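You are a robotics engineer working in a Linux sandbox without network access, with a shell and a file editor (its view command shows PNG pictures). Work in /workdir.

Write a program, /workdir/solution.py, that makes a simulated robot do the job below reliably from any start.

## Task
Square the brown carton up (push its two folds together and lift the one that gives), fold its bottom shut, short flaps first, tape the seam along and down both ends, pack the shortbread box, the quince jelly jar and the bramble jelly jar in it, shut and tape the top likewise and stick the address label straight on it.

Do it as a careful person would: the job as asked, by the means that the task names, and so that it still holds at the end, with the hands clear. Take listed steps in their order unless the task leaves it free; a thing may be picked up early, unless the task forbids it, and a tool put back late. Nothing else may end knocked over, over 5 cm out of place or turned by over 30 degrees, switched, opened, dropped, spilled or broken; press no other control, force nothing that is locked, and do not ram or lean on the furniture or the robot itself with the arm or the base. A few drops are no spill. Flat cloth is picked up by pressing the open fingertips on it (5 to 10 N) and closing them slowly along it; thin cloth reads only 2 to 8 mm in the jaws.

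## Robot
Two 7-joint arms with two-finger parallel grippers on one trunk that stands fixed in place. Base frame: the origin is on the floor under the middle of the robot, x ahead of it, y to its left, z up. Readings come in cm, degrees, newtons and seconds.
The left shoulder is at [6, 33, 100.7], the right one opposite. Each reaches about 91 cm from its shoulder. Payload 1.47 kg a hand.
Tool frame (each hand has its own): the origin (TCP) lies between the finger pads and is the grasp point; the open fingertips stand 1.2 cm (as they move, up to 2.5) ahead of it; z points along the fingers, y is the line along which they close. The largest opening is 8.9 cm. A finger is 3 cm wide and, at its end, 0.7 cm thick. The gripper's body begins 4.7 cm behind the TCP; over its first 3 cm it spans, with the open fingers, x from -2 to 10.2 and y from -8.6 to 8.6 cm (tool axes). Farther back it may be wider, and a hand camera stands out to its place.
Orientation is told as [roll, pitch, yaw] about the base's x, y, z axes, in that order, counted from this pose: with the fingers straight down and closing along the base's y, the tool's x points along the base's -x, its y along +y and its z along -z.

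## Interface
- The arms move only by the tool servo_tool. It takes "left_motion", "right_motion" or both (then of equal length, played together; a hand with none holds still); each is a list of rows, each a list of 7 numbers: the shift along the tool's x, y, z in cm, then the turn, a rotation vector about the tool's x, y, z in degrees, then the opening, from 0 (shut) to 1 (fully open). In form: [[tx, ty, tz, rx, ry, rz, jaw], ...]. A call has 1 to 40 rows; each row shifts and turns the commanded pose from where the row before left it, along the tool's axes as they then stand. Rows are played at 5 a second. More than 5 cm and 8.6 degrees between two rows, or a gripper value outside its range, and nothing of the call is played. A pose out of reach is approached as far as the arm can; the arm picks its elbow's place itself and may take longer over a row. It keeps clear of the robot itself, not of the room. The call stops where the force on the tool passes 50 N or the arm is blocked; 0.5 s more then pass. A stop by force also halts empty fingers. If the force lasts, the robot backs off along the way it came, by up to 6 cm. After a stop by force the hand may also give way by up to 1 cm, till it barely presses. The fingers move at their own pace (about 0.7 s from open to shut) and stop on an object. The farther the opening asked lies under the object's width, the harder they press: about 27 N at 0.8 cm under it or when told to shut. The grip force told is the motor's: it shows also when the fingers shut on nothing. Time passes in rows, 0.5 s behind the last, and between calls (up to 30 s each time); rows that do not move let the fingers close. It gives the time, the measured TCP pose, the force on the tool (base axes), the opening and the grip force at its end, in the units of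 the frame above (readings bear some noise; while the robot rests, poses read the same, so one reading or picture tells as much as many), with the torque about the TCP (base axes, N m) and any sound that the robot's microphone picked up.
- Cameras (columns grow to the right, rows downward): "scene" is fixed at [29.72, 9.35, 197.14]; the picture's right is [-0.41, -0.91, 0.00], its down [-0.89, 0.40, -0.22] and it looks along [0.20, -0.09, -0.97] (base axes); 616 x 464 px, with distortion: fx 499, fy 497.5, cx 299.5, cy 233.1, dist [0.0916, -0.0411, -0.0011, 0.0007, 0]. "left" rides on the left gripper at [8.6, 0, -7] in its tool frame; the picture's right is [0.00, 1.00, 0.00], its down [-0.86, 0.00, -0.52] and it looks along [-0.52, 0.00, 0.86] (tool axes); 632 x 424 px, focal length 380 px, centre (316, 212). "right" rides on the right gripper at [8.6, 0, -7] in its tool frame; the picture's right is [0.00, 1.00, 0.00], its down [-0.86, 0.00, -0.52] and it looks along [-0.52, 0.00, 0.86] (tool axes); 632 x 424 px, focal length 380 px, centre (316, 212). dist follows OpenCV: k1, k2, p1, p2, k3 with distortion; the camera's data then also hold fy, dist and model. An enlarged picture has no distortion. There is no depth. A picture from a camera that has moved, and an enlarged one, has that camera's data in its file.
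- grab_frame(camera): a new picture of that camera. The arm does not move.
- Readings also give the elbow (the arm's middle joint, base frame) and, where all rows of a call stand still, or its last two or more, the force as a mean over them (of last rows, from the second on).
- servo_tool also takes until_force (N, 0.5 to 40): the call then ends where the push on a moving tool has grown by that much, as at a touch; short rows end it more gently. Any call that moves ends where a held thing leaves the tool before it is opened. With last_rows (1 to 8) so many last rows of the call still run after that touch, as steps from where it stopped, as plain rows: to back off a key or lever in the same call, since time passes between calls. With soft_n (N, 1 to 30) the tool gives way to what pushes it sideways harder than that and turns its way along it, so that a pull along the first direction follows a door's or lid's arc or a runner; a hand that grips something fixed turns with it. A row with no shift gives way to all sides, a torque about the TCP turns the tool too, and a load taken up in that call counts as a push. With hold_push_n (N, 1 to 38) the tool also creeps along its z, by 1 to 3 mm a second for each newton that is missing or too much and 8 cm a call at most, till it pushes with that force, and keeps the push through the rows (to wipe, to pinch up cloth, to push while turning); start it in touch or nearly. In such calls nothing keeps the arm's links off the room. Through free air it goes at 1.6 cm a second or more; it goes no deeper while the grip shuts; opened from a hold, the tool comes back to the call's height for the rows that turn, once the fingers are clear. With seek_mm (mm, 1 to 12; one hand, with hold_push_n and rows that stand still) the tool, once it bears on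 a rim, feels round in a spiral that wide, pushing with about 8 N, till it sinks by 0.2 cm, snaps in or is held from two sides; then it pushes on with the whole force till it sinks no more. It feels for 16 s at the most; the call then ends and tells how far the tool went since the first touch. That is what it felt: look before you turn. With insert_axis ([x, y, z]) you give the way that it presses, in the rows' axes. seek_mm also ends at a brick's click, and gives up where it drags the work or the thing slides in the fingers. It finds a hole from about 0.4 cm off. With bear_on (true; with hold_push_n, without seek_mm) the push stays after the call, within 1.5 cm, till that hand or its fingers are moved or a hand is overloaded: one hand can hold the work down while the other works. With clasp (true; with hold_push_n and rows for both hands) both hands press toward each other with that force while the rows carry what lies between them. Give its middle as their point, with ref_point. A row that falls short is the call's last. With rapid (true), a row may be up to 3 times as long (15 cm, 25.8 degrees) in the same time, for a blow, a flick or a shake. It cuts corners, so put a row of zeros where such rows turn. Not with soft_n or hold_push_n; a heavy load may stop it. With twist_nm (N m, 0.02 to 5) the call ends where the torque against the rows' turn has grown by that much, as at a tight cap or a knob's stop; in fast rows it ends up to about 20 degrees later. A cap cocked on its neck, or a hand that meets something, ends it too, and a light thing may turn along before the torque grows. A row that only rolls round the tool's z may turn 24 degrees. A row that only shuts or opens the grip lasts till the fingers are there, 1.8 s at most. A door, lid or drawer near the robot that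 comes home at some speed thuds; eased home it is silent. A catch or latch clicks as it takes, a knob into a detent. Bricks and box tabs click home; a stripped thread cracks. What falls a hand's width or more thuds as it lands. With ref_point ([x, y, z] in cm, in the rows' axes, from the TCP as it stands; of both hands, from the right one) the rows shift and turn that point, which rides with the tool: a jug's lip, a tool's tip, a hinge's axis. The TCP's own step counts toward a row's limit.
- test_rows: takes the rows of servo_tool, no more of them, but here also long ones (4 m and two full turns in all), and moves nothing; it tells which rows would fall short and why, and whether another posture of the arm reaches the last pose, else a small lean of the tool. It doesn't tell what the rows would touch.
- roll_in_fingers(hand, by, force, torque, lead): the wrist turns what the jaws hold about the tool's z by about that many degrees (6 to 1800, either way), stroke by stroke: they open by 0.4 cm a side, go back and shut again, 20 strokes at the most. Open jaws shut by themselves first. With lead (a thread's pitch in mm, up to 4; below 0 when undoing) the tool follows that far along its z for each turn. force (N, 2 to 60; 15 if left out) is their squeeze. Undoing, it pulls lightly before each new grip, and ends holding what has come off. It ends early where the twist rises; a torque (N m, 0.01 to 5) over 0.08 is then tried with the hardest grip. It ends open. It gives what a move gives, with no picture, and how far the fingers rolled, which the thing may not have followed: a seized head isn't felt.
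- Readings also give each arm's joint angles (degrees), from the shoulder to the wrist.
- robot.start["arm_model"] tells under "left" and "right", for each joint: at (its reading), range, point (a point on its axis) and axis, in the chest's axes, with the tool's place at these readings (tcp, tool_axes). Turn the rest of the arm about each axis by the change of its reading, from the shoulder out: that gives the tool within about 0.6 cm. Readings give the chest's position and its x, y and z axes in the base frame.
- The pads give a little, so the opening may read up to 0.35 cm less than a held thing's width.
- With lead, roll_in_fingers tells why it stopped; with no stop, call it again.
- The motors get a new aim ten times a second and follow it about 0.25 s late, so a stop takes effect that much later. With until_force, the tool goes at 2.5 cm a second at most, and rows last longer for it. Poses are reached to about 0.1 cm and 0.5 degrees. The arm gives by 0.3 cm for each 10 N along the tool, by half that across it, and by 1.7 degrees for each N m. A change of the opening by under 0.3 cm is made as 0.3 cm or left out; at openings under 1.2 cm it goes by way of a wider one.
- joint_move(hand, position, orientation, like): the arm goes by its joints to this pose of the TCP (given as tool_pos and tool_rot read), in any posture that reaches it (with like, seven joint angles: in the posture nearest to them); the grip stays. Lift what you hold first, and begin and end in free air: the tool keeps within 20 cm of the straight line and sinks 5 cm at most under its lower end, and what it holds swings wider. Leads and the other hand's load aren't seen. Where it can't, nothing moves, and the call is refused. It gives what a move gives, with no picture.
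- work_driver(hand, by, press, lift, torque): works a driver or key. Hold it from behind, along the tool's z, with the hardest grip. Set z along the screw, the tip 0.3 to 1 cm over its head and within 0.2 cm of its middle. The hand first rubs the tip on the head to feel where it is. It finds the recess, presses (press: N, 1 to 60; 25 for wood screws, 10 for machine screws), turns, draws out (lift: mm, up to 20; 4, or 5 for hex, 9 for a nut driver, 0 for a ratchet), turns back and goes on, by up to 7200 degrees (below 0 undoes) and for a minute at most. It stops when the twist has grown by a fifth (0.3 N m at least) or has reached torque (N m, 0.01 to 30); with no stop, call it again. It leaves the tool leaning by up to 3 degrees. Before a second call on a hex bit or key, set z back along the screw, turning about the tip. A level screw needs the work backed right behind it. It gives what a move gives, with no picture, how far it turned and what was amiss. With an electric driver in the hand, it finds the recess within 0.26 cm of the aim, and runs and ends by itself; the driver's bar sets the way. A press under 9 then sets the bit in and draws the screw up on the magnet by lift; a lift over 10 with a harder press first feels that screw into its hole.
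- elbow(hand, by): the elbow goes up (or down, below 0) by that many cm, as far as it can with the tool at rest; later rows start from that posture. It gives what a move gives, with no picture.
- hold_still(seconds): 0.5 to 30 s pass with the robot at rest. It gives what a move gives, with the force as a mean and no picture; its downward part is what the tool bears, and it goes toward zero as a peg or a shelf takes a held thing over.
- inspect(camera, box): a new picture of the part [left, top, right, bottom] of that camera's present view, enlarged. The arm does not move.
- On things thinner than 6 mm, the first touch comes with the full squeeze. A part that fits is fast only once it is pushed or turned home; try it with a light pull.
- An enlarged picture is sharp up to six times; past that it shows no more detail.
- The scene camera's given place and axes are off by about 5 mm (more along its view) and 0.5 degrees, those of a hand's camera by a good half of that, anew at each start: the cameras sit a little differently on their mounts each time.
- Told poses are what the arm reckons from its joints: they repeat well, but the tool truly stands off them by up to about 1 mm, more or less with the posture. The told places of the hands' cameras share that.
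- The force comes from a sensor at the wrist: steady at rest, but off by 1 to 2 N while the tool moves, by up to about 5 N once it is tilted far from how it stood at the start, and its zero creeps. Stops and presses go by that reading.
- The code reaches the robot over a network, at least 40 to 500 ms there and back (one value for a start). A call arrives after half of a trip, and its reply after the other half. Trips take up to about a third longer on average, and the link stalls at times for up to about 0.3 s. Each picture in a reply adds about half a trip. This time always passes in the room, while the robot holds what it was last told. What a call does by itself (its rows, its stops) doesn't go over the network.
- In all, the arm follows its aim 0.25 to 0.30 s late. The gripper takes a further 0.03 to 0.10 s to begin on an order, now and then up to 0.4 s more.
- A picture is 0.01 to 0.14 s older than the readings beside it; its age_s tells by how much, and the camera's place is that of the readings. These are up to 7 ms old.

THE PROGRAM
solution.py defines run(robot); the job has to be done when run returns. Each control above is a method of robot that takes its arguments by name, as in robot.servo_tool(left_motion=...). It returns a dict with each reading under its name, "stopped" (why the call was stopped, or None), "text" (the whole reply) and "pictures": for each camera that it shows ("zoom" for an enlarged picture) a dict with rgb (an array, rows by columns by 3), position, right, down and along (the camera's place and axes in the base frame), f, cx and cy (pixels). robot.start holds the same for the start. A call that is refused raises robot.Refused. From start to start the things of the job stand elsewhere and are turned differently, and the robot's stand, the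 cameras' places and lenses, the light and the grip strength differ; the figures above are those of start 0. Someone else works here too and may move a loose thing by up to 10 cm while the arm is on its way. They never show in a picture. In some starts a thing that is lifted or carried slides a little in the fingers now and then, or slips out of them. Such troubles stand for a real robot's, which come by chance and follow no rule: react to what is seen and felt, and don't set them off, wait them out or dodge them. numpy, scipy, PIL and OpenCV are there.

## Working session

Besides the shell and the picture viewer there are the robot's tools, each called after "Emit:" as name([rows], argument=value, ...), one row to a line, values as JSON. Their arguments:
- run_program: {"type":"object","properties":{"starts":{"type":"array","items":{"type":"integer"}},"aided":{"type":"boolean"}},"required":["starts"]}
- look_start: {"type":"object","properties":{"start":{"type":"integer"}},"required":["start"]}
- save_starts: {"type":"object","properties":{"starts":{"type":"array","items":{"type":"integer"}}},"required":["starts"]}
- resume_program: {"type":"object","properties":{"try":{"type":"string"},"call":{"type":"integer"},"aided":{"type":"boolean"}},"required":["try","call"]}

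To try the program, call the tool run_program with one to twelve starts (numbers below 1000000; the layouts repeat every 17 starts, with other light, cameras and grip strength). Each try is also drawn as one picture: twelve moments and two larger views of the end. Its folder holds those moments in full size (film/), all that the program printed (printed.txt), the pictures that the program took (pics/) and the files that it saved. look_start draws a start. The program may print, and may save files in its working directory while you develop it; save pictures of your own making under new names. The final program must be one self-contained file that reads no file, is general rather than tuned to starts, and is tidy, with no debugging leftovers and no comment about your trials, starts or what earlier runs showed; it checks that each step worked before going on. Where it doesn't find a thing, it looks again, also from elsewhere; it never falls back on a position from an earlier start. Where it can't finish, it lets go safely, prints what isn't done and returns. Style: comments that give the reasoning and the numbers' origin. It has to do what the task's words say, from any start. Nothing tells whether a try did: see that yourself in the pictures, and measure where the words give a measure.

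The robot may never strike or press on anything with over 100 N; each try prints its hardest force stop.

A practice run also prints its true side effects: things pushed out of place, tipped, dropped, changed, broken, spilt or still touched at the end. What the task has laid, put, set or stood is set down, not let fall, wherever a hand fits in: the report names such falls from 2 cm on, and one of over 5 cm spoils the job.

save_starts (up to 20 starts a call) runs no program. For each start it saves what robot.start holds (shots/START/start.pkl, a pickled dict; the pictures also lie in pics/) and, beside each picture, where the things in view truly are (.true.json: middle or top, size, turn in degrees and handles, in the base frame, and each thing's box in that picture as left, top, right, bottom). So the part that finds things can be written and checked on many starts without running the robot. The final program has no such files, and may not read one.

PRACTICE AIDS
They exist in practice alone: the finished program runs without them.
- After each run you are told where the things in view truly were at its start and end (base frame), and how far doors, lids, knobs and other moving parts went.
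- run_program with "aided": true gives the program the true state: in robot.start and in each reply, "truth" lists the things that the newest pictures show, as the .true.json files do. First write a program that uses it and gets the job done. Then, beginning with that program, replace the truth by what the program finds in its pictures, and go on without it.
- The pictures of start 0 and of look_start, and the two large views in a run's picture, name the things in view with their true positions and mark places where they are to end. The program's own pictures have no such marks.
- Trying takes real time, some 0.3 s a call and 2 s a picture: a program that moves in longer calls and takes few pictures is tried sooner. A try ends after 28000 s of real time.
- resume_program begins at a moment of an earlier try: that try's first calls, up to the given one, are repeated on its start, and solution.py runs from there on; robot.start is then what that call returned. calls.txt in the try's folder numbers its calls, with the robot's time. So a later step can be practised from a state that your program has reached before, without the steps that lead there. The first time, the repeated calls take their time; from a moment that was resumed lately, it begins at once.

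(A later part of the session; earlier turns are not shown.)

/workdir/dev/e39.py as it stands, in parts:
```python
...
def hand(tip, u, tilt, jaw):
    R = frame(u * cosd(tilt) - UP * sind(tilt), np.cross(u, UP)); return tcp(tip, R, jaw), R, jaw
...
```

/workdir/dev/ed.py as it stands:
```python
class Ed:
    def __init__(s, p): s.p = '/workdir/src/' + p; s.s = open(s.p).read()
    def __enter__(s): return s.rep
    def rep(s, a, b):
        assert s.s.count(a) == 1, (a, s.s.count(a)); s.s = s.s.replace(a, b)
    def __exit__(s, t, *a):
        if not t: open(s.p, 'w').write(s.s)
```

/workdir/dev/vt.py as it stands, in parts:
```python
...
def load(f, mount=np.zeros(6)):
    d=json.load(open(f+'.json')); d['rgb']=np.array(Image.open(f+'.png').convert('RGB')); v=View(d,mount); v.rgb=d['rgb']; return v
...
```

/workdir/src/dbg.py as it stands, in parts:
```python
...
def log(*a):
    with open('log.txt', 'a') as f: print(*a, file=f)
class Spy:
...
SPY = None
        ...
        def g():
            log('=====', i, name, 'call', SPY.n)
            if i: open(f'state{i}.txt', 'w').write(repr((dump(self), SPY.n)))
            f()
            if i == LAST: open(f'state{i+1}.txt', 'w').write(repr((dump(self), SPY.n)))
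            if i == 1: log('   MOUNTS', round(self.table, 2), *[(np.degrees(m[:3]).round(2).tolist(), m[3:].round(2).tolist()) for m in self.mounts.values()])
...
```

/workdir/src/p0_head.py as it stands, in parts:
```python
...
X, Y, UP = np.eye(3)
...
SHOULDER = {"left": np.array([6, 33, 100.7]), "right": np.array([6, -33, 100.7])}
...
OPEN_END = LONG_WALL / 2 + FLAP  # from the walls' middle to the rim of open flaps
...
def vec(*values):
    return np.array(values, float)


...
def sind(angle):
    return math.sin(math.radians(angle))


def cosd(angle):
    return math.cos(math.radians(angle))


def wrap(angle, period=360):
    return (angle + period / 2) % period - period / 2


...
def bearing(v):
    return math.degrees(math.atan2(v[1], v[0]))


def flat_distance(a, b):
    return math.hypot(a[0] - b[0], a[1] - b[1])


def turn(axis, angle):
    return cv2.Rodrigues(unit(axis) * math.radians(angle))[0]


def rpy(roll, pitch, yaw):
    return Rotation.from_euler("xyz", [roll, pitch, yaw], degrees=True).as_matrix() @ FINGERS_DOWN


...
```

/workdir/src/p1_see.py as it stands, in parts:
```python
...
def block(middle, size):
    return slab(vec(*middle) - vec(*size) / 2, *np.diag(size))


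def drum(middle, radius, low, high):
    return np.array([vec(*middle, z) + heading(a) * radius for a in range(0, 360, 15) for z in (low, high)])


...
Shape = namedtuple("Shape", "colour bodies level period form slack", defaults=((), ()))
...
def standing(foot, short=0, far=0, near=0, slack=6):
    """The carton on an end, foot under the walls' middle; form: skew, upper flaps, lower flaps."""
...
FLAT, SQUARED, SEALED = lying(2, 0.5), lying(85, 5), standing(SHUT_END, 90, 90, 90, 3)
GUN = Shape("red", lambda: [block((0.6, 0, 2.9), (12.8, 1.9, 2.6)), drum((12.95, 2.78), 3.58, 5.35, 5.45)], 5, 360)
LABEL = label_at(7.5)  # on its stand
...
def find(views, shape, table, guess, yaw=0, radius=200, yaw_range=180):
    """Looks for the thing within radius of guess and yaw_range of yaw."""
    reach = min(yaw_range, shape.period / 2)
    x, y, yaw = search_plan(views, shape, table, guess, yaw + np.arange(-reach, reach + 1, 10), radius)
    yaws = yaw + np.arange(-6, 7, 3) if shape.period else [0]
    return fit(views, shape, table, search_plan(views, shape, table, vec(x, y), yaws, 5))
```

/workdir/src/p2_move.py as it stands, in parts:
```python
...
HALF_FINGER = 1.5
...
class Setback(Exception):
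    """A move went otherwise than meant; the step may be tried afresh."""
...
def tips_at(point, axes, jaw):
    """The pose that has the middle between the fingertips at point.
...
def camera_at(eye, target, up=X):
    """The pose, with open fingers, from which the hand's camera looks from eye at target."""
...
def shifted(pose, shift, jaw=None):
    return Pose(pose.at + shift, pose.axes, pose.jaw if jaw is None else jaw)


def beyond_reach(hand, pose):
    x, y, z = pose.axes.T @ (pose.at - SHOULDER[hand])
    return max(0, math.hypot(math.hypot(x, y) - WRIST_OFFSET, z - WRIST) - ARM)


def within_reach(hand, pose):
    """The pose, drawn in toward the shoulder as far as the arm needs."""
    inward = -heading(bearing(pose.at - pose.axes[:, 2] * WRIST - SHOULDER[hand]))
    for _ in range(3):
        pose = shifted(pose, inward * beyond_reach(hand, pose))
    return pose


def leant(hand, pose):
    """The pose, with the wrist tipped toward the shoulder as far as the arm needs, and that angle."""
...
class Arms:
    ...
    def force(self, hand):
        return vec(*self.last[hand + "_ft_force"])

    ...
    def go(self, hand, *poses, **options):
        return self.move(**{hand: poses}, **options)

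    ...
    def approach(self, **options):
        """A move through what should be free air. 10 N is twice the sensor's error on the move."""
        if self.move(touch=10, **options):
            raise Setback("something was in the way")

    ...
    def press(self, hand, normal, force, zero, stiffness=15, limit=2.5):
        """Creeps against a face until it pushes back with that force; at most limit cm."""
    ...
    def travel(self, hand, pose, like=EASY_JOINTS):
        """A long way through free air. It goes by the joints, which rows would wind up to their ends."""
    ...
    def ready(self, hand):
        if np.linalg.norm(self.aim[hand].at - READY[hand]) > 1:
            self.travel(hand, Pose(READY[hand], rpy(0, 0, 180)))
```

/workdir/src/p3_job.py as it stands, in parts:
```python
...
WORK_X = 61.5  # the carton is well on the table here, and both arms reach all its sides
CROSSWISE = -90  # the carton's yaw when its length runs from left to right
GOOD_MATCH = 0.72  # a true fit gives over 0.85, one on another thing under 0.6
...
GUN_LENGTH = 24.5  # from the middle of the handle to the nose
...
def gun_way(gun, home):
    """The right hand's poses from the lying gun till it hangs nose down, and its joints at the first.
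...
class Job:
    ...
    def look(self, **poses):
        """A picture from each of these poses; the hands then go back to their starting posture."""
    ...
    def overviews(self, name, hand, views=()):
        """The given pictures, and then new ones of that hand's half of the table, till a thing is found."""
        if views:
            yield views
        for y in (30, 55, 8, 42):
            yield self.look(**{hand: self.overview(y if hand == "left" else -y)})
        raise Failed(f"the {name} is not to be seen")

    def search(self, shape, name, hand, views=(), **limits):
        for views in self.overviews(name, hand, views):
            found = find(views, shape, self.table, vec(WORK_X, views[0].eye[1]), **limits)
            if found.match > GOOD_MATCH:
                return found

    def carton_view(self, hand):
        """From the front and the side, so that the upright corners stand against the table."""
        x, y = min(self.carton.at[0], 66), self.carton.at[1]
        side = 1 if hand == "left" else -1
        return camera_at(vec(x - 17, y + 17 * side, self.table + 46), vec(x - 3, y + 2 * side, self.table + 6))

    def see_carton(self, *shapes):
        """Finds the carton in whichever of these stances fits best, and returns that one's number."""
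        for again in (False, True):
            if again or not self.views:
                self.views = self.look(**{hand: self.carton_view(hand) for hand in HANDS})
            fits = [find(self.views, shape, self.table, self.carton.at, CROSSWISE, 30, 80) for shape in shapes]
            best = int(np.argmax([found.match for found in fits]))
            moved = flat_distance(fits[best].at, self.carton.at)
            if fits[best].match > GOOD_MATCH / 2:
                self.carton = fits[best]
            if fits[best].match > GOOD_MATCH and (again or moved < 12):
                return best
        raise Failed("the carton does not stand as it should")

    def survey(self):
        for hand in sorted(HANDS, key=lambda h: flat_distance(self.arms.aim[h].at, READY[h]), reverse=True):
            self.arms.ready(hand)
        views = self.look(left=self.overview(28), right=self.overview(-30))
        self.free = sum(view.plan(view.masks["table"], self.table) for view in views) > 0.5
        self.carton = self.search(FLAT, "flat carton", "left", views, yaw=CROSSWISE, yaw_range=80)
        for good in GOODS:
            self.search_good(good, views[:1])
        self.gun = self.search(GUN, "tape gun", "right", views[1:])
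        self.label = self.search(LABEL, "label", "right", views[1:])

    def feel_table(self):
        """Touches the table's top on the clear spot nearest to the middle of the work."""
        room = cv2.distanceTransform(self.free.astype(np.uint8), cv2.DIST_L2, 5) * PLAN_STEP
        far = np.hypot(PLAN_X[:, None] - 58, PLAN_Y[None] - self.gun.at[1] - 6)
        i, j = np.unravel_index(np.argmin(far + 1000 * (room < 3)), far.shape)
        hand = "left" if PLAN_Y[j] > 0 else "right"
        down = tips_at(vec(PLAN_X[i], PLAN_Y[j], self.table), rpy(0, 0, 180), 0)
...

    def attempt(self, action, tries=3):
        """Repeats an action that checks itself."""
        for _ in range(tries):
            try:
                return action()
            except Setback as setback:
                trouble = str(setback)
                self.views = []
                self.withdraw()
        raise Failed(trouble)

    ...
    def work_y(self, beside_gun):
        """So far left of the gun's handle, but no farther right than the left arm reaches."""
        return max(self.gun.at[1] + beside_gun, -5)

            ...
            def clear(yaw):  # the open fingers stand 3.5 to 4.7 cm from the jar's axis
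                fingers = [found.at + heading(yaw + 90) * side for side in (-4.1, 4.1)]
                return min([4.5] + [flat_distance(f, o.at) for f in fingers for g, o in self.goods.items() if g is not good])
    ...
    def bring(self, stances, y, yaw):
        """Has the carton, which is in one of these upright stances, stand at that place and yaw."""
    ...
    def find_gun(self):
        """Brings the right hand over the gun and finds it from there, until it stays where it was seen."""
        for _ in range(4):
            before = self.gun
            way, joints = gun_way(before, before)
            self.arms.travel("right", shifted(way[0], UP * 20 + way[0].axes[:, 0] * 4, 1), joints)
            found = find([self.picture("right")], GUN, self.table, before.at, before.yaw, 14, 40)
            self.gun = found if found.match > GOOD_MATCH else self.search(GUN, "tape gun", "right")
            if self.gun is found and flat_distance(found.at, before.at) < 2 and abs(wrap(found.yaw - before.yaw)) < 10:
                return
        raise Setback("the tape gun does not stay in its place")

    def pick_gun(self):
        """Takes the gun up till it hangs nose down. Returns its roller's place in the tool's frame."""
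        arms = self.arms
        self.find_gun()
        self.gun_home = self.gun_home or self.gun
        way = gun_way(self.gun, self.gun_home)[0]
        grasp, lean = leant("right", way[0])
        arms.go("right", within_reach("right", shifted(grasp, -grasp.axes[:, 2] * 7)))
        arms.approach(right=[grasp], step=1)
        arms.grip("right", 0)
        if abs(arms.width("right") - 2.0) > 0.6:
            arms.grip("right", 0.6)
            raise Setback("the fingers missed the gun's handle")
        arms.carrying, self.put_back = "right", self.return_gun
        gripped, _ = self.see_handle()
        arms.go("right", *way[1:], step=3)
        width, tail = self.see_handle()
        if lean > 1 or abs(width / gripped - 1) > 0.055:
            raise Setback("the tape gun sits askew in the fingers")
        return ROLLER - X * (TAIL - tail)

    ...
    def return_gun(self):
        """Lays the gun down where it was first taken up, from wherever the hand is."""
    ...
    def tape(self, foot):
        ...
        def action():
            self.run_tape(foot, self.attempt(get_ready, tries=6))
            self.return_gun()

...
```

```bash
cd /workdir
cat dev/vt.py; cat > tmp/t.py <<'EOF'
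exec(open('/workdir/dev/vt.py').read())
import glob
fs=['runs/084_start28/v%d_right'%n for n in (230,232,238,241)]+[sorted(glob.glob('runs/085_start%d/v*_right.png'%s))[-1][:-4] for s in (33,18,23,24,27,30,31,26)]+['runs/068_start2/v300_right','runs/076_start2/v160_right']
for f in fs:
    v=load(f); v=v[0] if isinstance(v,tuple) else v
    a=find([v],GUN,74.0,vec(61,v.eye[1]))
    v.masks['dark']=v.masks['dark']|v.masks['card']
    b=find([v],GUN,74.0,vec(61,v.eye[1]))
    print(f[5:],*[(r.at[:2].round(1).tolist(),round(r.yaw),round(r.match,2)) for r in (a,b)])
EOF
python tmp/t.py | sed 's/np.float64//g'
```

```text
import sys, json, time, numpy as np
from PIL import Image
exec(open('/workdir/src/p0_head.py').read()); exec(open('/workdir/src/p1_see.py').read())
def load(f, mount=np.zeros(6)):
    d=json.load(open(f+'.json')); d['rgb']=np.array(Image.open(f+'.png').convert('RGB')); v=View(d,mount); v.rgb=d['rgb']; return v
def draw(v, shape, f, table=74):
    im=v.rgb.copy()
    bodies=placed(shape,table,*f.at[:2],f.yaw,*f.form)
    w,n,o=edge_matches(v,shape,bodies,3); p=w@v.project(np.vstack(bodies))
    for q,k in zip(p,o): cv2.circle(im,(int(round(q[0])),int(round(q[1]))),1,(0,255,255) if abs(k)<2 else (255,0,255),-1)
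    v.rgb=im; return im
def classes(v):
    im=np.full((*v.size,3),128,np.uint8)
    for k,c in dict(ground=(90,60,120),table=(0,90,0),dark=(0,0,0),card=(200,150,80),red=(255,0,0),blue=(0,0,255),green=(0,255,0),white=(255,255,255)).items(): im[v.masks[k]]=c
    return im
def sheet(ims, cols=2, scale=1):
    ims=[cv2.resize(i,None,fx=scale,fy=scale,interpolation=cv2.INTER_AREA) for i in ims]
    while len(ims)%cols: ims.append(ims[0]*0)
    Image.fromarray(np.vstack([np.hstack(ims[i:i+cols]) for i in range(0,len(ims),cols)])).save('/workdir/tmp/m.png')
084_start28/v230_right ([77.9, 0.2], -129, (0.55)) ([77.9, 0.2], -129, (0.65))
084_start28/v232_right ([77.2, 0.2], -125, (0.41)) ([77.2, 0.2], -125, (0.61))
084_start28/v238_right ([77.4, 0.1], -126, (0.28)) ([77.4, 0.1], -126, (0.62))
084_start28/v241_right ([77.2, 0.2], -126, (0.66)) ([77.2, 0.2], -126, (0.81))
085_start33/v191_right ([67.8, 4.2], 73, (0.1)) ([59.3, 10.0], 14, (0.15))
085_start18/v179_right ([65.3, -4.2], 19, (0.07)) ([75.1, 1.2], -110, (0.12))
085_start23/v197_right ([82.0, -14.1], -149, (0.75)) ([82.0, -14.1], -149, (0.75))
085_start24/v183_right ([80.5, -20.9], -4, (0.04)) ([80.5, -20.9], -4, (0.04))
085_start27/v183_right ([68.8, -23.0], -147, (0.11)) ([68.8, -23.0], -147, (0.16))
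085_start30/v196_right ([70.7, -38.8], 81, (0.21)) ([70.7, -39.7], 80, (0.43))
085_start31/v199_right ([58.0, -43.4], -105, (0.08)) ([58.0, -43.4], -105, (0.08))
085_start26/v181_right ([78.5, 7.0], 133, 0.0) ([56.0, 3.5], -53, 0.0)
068_start2/v300_right ([62.3, -33.6], 36, (0.13)) ([72.1, -31.4], 176, (0.15))
076_start2/v160_right ([73.2, -48.8], 103, (0.25)) ([73.2, -48.8], 103, (0.25))
```

```bash
cd /workdir; cat > tmp/e.py <<'EOF'
exec(open('/workdir/dev/ed.py').read())
with Ed('p1_see.py') as rep:
    rep('''GUN = Shape("red", lambda: [block((0.6, 0, 2.9), (12.8, 1.9, 2.6)), drum((12.95, 2.78), 3.58, 5.35, 5.45)], 5, 360)''',
        '''HUB = vec(12.95, 2.78, 5.45)  # the top of the tape roll's red middle
GUN = Shape("red", lambda: [block((0.6, 0, 2.9), (12.8, 1.9, 2.6)), drum(HUB[:2], 3.58, HUB[2] - 0.1, HUB[2])], 5, 360)''')
with Ed('p3_job.py') as rep:
    rep('''    def search(self, shape, name, hand, views=(), **limits):
        for views in self.overviews(name, hand, views):
            found = find(views, shape, self.table, vec(WORK_X, views[0].eye[1]), **limits)
            if found.match > GOOD_MATCH:
''', '''    def search(self, shape, name, hand, views=(), least=GOOD_MATCH, **limits):
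        for views in self.overviews(name, hand, views):
            found = find(views, shape, self.table, vec(WORK_X, views[0].eye[1]), **limits)
            if found.match > least:
''')
    rep('''            self.gun = found if found.match > GOOD_MATCH else self.search(GUN, "tape gun", "right")
            if self.gun is found and flat_distance(found.at, before.at) < 2 and abs(wrap(found.yaw - before.yaw)) < 10:
                return
        raise Setback("the tape gun does not stay in its place")
''', '''            if found.match > GOOD_MATCH:
                self.gun = found
            else:  # the carton may hide half of it
                self.gun = self.search(GUN, "tape gun", "right", least=GOOD_MATCH / 2)
            if self.gun_astray():
                self.fetch_gun()
                raise Setback("the tape gun is out of its lane")
            if self.gun is found and flat_distance(found.at, before.at) < 2 and abs(wrap(found.yaw - before.yaw)) < 10:
                return
        raise Setback("the tape gun does not stay in its place")

    def gun_astray(self):
        """Whether it has fallen beyond upright reach, or too near the carton or the label for the hand."""
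        gun, home = self.gun, self.gun_home
        if not home:
            return False
        off_lane = max(abs(gun.at[1] + s * sind(gun.yaw) - home.at[1] - 2.5) for s in (0, GUN_LENGTH))
        return off_lane > 5.5 or beyond_reach("right", gun_way(gun, home)[0][0]) > 1

    def fetch_gun(self):
        """Slides the gun into its lane under two fingertips on its hub, where its weight is.

        It is turned the shorter way, so it may end with its handle to the back.
        """
        arms, gun, home = self.arms, self.gun, self.gun_home
        start = gun.at + turn(UP, gun.yaw) @ HUB
        view, = self.look(right=camera_at(start + vec(-8, -4, 30), start))
        gun = find([view], GUN, self.table, gun.at, gun.yaw, 8, 30)
        start, spin = gun.at + turn(UP, gun.yaw) @ HUB, wrap(home.yaw - gun.yaw, 180)
        offset = vec(-2.5, 0, 0) if cosd(gun.yaw - home.yaw) > 0 else vec(13.5, 3.5, 0)  # both are within reach
        self.gun = gun._replace(at=home.at + offset, yaw=gun.yaw + spin)
        end = self.gun.at + turn(UP, self.gun.yaw) @ HUB

        def station(share, up):
            """The hand leans away from the carton, and turns the gun only once that is clear of it."""
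            axes = rpy(0, -10, 180 + bearing(start - self.carton.at) + spin * share ** 2)
            down = tips_at(start + (end - start) * share + UP * up - axes[:, 0] * HALF_FINGER, axes, 0.55)
            return leant("right", down)[0]
        arms.travel("right", station(0, 20))
        arms.approach(right=[station(0, 8), station(0, 1)], step=1)
        depth = arms.press("right", UP, 14, arms.force("right")) - 1
        arms.go("right", *[station(share, -depth) for share in np.linspace(0, 1, 9)], step=1, swing=4)
        arms.go("right", within_reach("right", station(1, 20)))
''')
    rep('''        grasp, lean = leant("right", way[0])
        arms.go("right", within_reach("right", shifted(grasp, -grasp.axes[:, 2] * 7)))
        arms.approach(right=[grasp], step=1)
''', '''        arms.go("right", within_reach("right", shifted(way[0], UP * 7)))
        arms.approach(right=way[:1], step=1)
''')
    rep('''        if lean > 1 or abs(width / gripped - 1) > 0.055:''', '''        if abs(width / gripped - 1) > 0.055:''')
    rep("self.attempt(get_ready, tries=6)", "self.attempt(get_ready, tries=8)")
    rep('''    def attempt(self, action, tries=3):''', '''    def attempt(self, action, tries=4):''')
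EOF
python tmp/e.py; cat > src/x7.py <<'EOF'
# lay the gun astray on purpose (as after a fall), and have it fetched
def tgun(self, tag):
    t = SPY.T.get('red tape gun'); c = SPY.T.get('brown carton')
    log('   LAND', tag, t and (t['handles'], t['yaw'], t['tilt']), c and (c['centre'], c['yaw'], c['tilt'])); SPY.T.clear()
def astray(self, hub, yaw):
    a = self.arms; self.find_gun(); self.gun_home = self.gun_home or self.gun; g = self.gun
    s = g.at + turn(UP, g.yaw) @ HUB; spin = yaw - g.yaw; e = vec(*hub, s[2]); mid = vec(67, s[1] - 4, s[2])
    def st(k, up):
        ax = rpy(0, 0, 180 - spin / 2 + spin * k); p = (1 - k) ** 2 * s + 2 * k * (1 - k) * mid + k * k * e
        return leant('right', tips_at(p + UP * up, ax, .55))[0]
    a.travel('right', st(0, 20)); a.go('right', st(0, 8), st(0, 1), step=1); d = a.press('right', UP, 14, a.force('right')) - 1
    a.go('right', *[st(k, -d) for k in np.linspace(0, 1, 12)], step=1, swing=4); a.go('right', within_reach('right', st(1, 20))); a.ready('right')
_st = Job.steps
def steps(self):
    def f():
        y = self.work_y(27.5); st = (standing(OPEN_END, 86, 50, 50),)
        for hub, yaw in (((72.3, -11.7), -126), ((74, -20), -70), ((73, -22), -160)):
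            self.bring(st, y + 8, CROSSWISE)
            astray(self, hub, yaw)
            self.views = []; self.bring(st, y, bearing(vec(WORK_X, y) - SHOULDER["right"][:2]) - 90)
            self.attempt(self.pick_gun, tries=6); self.return_gun(); self.find_gun(); tgun(self, yaw); self.arms.ready('right'); self.views = []
    _st(self); return [('x', f)]
Job.steps = steps
EOF
src/mk from=084:34:3 x7.py
```

```text
084_start34 call 150
```

Emit:
resume_program(try="084_start34", call=150, aided=true)

```text
start 34: the program ran to its end; ended at 919 s after 268 calls; force stops 0; side effects: none; picture: runs/086_start34/film.png
truly, at the start (base frame, cm): shortbread box middle [64.6, 41.2, 76.2], turned -163.0 degrees; brown carton inside top [65.5, 11.0, 80.3], turned -93.0 degrees; quince jelly jar middle [55.6, 31.9, 77.0], turned -65.0 degrees; bramble jelly jar middle [71.6, 27.9, 77.0], turned -4.0 degrees; address label middle [62.9, -43.2, 81.5], turned -75.0 degrees; brown carton right bottom flap middle [61.4, -5.4, 74.4], turned to -0.0 degrees (shut 90.0, open 0.0); brown carton back bottom flap middle [61.3, -0.9, 75.0], turned to 0.0 degrees (shut 90.0, open 0.0); brown carton back wall middle [68.9, -1.2, 75.0], turned to 178.0 degrees (shut 90.0, open 0.0); brown carton front bottom flap middle [61.8, 11.1, 74.2], turned to 0.0 degrees (shut 90.0, open 0.0); red tape gun middle [71.9, -23.8, 76.9], turned 5.0 degrees; brown carton left bottom flap middle [62.4, 15.6, 74.8], turned to 0.0 degrees (shut 90.0, open 0.0); brown carton back top flap middle [76.5, -1.5, 75.0], turned to 0.0 degrees (shut 90.0, open 0.0); label stand middle [65.5, -42.5, 77.7], turned -75.0 degrees; brown carton left wall middle [69.6, 15.3, 74.8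], turned to 2.0 degrees (shut 90.0, open 0.0)
truly, at the end (base frame, cm): brown carton middle [56.3, -2.1, 84.6], turned -58.0 degrees; brown carton inside top [61.5, 1.2, 88.6], turned -58.0 degrees; bramble jelly jar middle [71.6, 27.9, 77.0], turned -4.0 degrees; address label middle [62.9, -43.2, 81.5], turned -75.0 degrees; brown carton left bottom flap middle [57.4, 7.7, 89.0], turned to 86.0 degrees (shut 90.0, open 0.0); brown carton left wall middle [55.8, 10.3, 84.6], turned to 89.8 degrees (shut 90.0, open 0.0); brown carton right bottom flap middle [65.6, -5.2, 89.0], turned to 86.1 degrees (shut 90.0, open 0.0); brown carton back bottom flap middle [64.8, 3.3, 91.2], turned to 48.9 degrees (shut 90.0, open 0.0); label stand middle [65.5, -42.5, 77.7], turned -75.0 degrees; brown carton front bottom flap middle [58.2, -0.9, 91.3], turned to 47.5 degrees (shut 90.0, open 0.0); brown carton right wall middle [67.2, -7.8, 84.6], turned to 89.8 degrees (shut 90.0, open 0.0); red tape gun middle [69.4, -21.1, 76.9], turned -27.0 degrees; brown carton left top flap middle [55.8, 10.3, 77.4], turned to 0.0 degrees (shut 90.0, open 0.0); brown carton back wall middle [66.7, 4.5, 84.6], turned to 90.2 degrees (shut 90.0, open 0.0); brown carton right top flap middle [67.2, -7.7, 77.4], turned to 1.4 degrees (shut 90.0, open 0.0); brown carton back top flap middle [66.7, 4.5, 77.0], turned to 1.1 degrees (shut 90.0, open 0.0)
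truly, parts that move: brown carton right bottom flap turns from 90 (shut) to 0 (open) degrees: -0 at the start, -0 to 113.5 on the way, 86.1 at the end; brown carton back bottom flap turns from 90 (shut) to 0 (open) degrees: 0 at the start, 0 to 91.6 on the way, 48.9 at the end; brown carton back wall turns from 90 (shut) to 0 (open) degrees: 178 at the start, 45 to 178 on the way, 90.2 at the end; brown carton front bottom flap turns from 90 (shut) to 0 (open) degrees: 0 at the start, 0 to 90.5 on the way, 47.5 at the end; brown carton left bottom flap turns from 90 (shut) to 0 (open) degrees: 0 at the start, 0 to 114.2 on the way, 86 at the end; brown carton back top flap turns from 90 (shut) to 0 (open) degrees: 0 at the start, -6.1 to 1.5 on the way, 1.1 at the end; brown carton left wall turns from 90 (shut) to 0 (open) degrees: 2 at the start, 2 to 135 on the way, 89.8 at the end; brown carton left top flap turns from 90 (shut) to 0 (open) degrees: 0 at the start, 0 to 0 on the way, 0 at the end
Stopped, since the tape gun is out of its lane. Not done: x.
```

```bash
cd /workdir; src/lg 086 "LAND|!!|fetch_gun|FIT red|HANDLE|astray" | cut -c1-140 | head -90
```

```text
   FIT red lv5.0 [] -> [62.52, -26.3] 4.6 [] m1.00
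176 [383] astray:1922 R 75.2,-22.4,101.8 F -1,1,0 w8.9
177 [384] astray:1922 R 75.2,-22.4,101.8 F -1,1,0 w4.9
178 [389] astray:1922 R 75.2,-22.5,82.7 F -0,0,0 w4.9
179 [390] astray:1922 R 75.2,-22.4,82.2 F -1,0,0 w4.9
180 [391] astray:1922 R 75.2,-22.4,81.7 F -1,1,0 w4.9
181 [391] astray:1922 R 75.2,-22.4,81.7 F -2,0,6 w5.0
182 [392] astray:1922 R 75.3,-22.4,81.6 F -3,-0,11 w5.0
183 [393] astray:1922 R 75.3,-22.5,81.6 F -5,-1,15 w5.0
184 [401] astray:1923 R 72.5,-11.8,81.6 F -2,-3,13 w5.0
185 [402] astray:1923 R 72.3,-11.6,87.8 F -1,0,0 w4.9 stopped in row 3 (right hand): the held thing left the tool
186 [404] astray:1923 L 55.0,31.0,106.0 F 0,1,-0 w8.9 R 72.4,-11.7,101.7 F -1,0,0 w4.9
187 [407] astray:1923 R 55.0,-31.0,106.0 F -0,0,0 w4.9
   FIT red lv5.0 [] -> [61.64, -19.48] 20.8 [] m0.21
   FIT red lv5.0 [] -> [76.57, 0.38] -117.9 [] m0.34
   FIT red lv5.0 [] -> [62.44, -20.15] 24.4 [] m0.03
   FIT red lv5.0 [] -> [76.44, 0.43] -117.8 [] m0.29
   FIT red lv5.0 [] -> [76.63, 0.38] -118.0 [] m0.56
224 [486] fetch_gun:1433 R 64.0,-14.9,98.5 F -1,0,1 w8.9
225 PIC v225_right fetch_gun:1433
226 [490] fetch_gun:1433 R 55.0,-30.9,105.9 F -1,0,0 w8.9
   FIT red lv5.0 [] -> [76.55, 0.42] -117.8 [] m0.90
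227 [492] fetch_gun:1445 R 72.3,-11.5,101.9 F -1,1,0 w8.9
228 [494] fetch_gun:1445 R 72.3,-11.5,102.0 F -1,0,0 w4.9
229 [502] fetch_gun:1446 R 72.2,-11.5,83.0 F -1,1,-0 w4.9
230 [503] fetch_gun:1447 R 72.2,-11.4,82.5 F -0,1,0 w4.9
231 [504] fetch_gun:1447 R 72.3,-11.4,82.1 F -1,0,0 w4.9
232 [504] fetch_gun:1447 R 72.3,-11.4,82.0 F -2,-0,7 w5.0
233 [505] fetch_gun:1447 R 72.3,-11.4,82.0 F -4,0,12 w5.0
234 [511] fetch_gun:1448 R 64.0,-25.4,81.8 F 3,2,9 w5.0
235 [513] fetch_gun:1449 R 63.6,-25.5,102.0 F -1,0,-0 w4.9
!!  Setback the tape gun is out of its lane ['attempt:818', 'pick_gun:1454', 'find_gun:1413']
   FIT red lv5.0 [] -> [76.75, -22.47] -173.7 [] m0.93
   HANDLE [126.2, 8.7] [-6.6, 1.7, 0.2, 2.8, 0.0, 0.2]
   HANDLE [127.95, 8.7] [-6.6, 1.8, 0.3, 2.8, 0.0, 0.2]
   FIT red lv5.0 [] -> [62.55, -26.11] 3.7 [] m0.99
   LAND -126 ([[62.7, -26.1, 76.9]], 4.0, 0) ([56.3, -2.0, 84.6], -59.0, 90)
   FIT red lv5.0 [] -> [62.61, -26.15] 4.1 [] m1.00
279 [621] astray:1922 R 75.3,-22.5,101.8 F -1,0,0 w8.9
280 [623] astray:1922 R 75.3,-22.5,101.8 F -1,0,0 w4.9
281 [627] astray:1922 R 75.5,-22.4,82.8 F -1,0,0 w4.9
282 [628] astray:1922 R 75.4,-22.3,82.3 F -1,0,0 w4.9
283 [629] astray:1922 R 75.4,-22.4,81.8 F -1,0,0 w4.9
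284 [630] astray:1922 R 75.5,-22.4,81.7 F -1,0,5 w4.9
285 [631] astray:1922 R 75.5,-22.4,81.7 F -2,0,10 w5.0
286 [632] astray:1922 R 75.5,-22.4,81.7 F -4,0,14 w5.0
287 [638] astray:1923 R 74.2,-20.2,81.7 F -1,0,1 w4.9 stopped in row 23 (right hand): the held thing left the tool
288 [639] astray:1923 L 55.0,31.0,106.0 F -0,0,-0 w8.9 R 74.2,-20.1,81.7 F -1,0,0 w4.9 stopped in row 1 (right hand): the held thing left th
289 [640] astray:1923 L 55.1,31.1,106.0 F 0,1,-0 w8.9 R 74.3,-20.1,81.7 F -4,-1,14 w5.0
290 [641] astray:1923 R 74.0,-19.9,87.8 F -1,0,0 w4.9 stopped in row 3 (right hand): the held thing left the tool
291 [643] astray:1923 L 55.1,31.1,106.0 F -0,0,-0 w8.9 R 74.0,-20.0,101.6 F -1,0,-0 w4.9
292 [646] astray:1923 R 55.0,-31.0,106.0 F -0,0,-0 w4.9
   FIT red lv5.0 [] -> [65.21, -15.75] -46.4 [] m0.80
317 [699] fetch_gun:1433 R 67.2,-25.8,98.5 F -1,0,0 w8.9
318 PIC v318_right fetch_gun:1433
319 [702] fetch_gun:1433 R 55.0,-31.0,106.0 F -1,0,-0 w8.9
   FIT red lv5.0 [] -> [65.35, -15.71] -46.1 [] m1.00
320 [704] fetch_gun:1445 R 75.8,-22.2,102.0 F -1,-0,-0 w8.9
321 [705] fetch_gun:1445 R 75.8,-22.2,102.0 F -1,0,-0 w4.9
322 [714] fetch_gun:1446 R 75.7,-22.2,83.0 F -1,1,0 w4.9
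323 [714] fetch_gun:1447 R 75.8,-22.2,82.5 F -1,0,-0 w4.9
324 [715] fetch_gun:1447 R 75.8,-22.2,82.1 F -1,1,2 w4.9
325 [716] fetch_gun:1447 R 75.8,-22.2,82.1 F -3,1,8 w5.0
326 [717] fetch_gun:1447 R 75.7,-22.2,82.0 F -5,1,13 w5.0
327 [721] fetch_gun:1448 R 71.9,-22.4,81.8 F 0,0,9 w5.0
328 [723] fetch_gun:1449 R 71.6,-22.3,102.0 F -1,1,0 w4.9
!!  Setback the tape gun is out of its lane ['attempt:818', 'pick_gun:1454', 'find_gun:1413']
   FIT red lv5.0 [] -> [61.02, -18.08] -28.8 [] m0.95
333 [736] fetch_gun:1433 R 64.7,-24.5,98.4 F -1,-0,1 w8.9
334 PIC v334_right fetch_gun:1433
335 [739] fetch_gun:1433 R 55.0,-31.0,106.0 F -1,0,-0 w8.9
   FIT red lv5.0 [] -> [61.21, -18.0] -29.0 [] m0.93
336 [741] fetch_gun:1445 R 73.3,-20.8,101.9 F -2,0,1 w8.9
337 [743] fetch_gun:1445 R 73.3,-20.9,102.0 F -1,1,0 w4.9
338 [751] fetch_gun:1446 R 73.5,-21.0,83.0 F -1,0,0 w4.9
339 [752] fetch_gun:1447 R 73.5,-21.1,82.6 F -1,1,-0 w4.9
340 [753] fetch_gun:1447 R 73.5,-20.9,82.1 F -1,0,0 w4.9
341 [754] fetch_gun:1447 R 73.6,-21.0,81.9 F -1,0,4 w4.9
342 [754] fetch_gun:1447 R 73.6,-20.9,81.9 F -4,1,12 w5.0
343 [755] fetch_gun:1447 R 73.6,-20.9,81.9 F -4,1,13 w5.0
344 [758] fetch_gun:1448 R 72.2,-22.1,81.8 F -0,0,12 w5.1
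345 [760] fetch_gun:1449 R 71.9,-22.1,88.0 F -1,0,0 w4.9 stopped in row 3 (right hand): the held thing left the tool
346 [761] fetch_gun:1449 L 55.0,31.1,106.0 F 0,0,0 w8.9 R 71.7,-22.0,102.1 F -1,0,0 w4.9
!!  Setback the tape gun is out of its lane ['attempt:818', 'pick_gun:1454', 'find_gun:1413']
   FIT red lv5.0 [] -> [60.76, -18.21] -28.2 [] m0.95
351 [775] fetch_gun:1433 R 64.5,-24.5,98.5 F -1,0,1 w8.9
352 PIC v352_right fetch_gun:1433
353 [778] fetch_gun:1433 R 55.0,-31.0,106.0 F -1,0,-1 w8.9
   FIT red lv5.0 [] -> [60.93, -18.11] -28.4 [] m0.93
354 [780] fetch_gun:1445 R 73.1,-20.8,102.1 F -1,0,0 w8.9
```

```bash
cd /workdir; ls; ls src; wc -l src/*.py
```

```text
__pycache__
dev
pics
runs
shots
solution.py
src
start0
tmp
dbg.py
lg
mk
p0_head.py
p1_see.py
p2_move.py
p3_job.py
sm
x1.py
x2.py
x3.py
x4.py
x5.py
x6.py
x7.py
    86 src/dbg.py
    80 src/p0_head.py
   309 src/p1_see.py
   222 src/p2_move.py
  1213 src/p3_job.py
     8 src/x1.py
    17 src/x2.py
     8 src/x3.py
    20 src/x4.py
    16 src/x5.py
    18 src/x6.py
    23 src/x7.py
  2020 total
```

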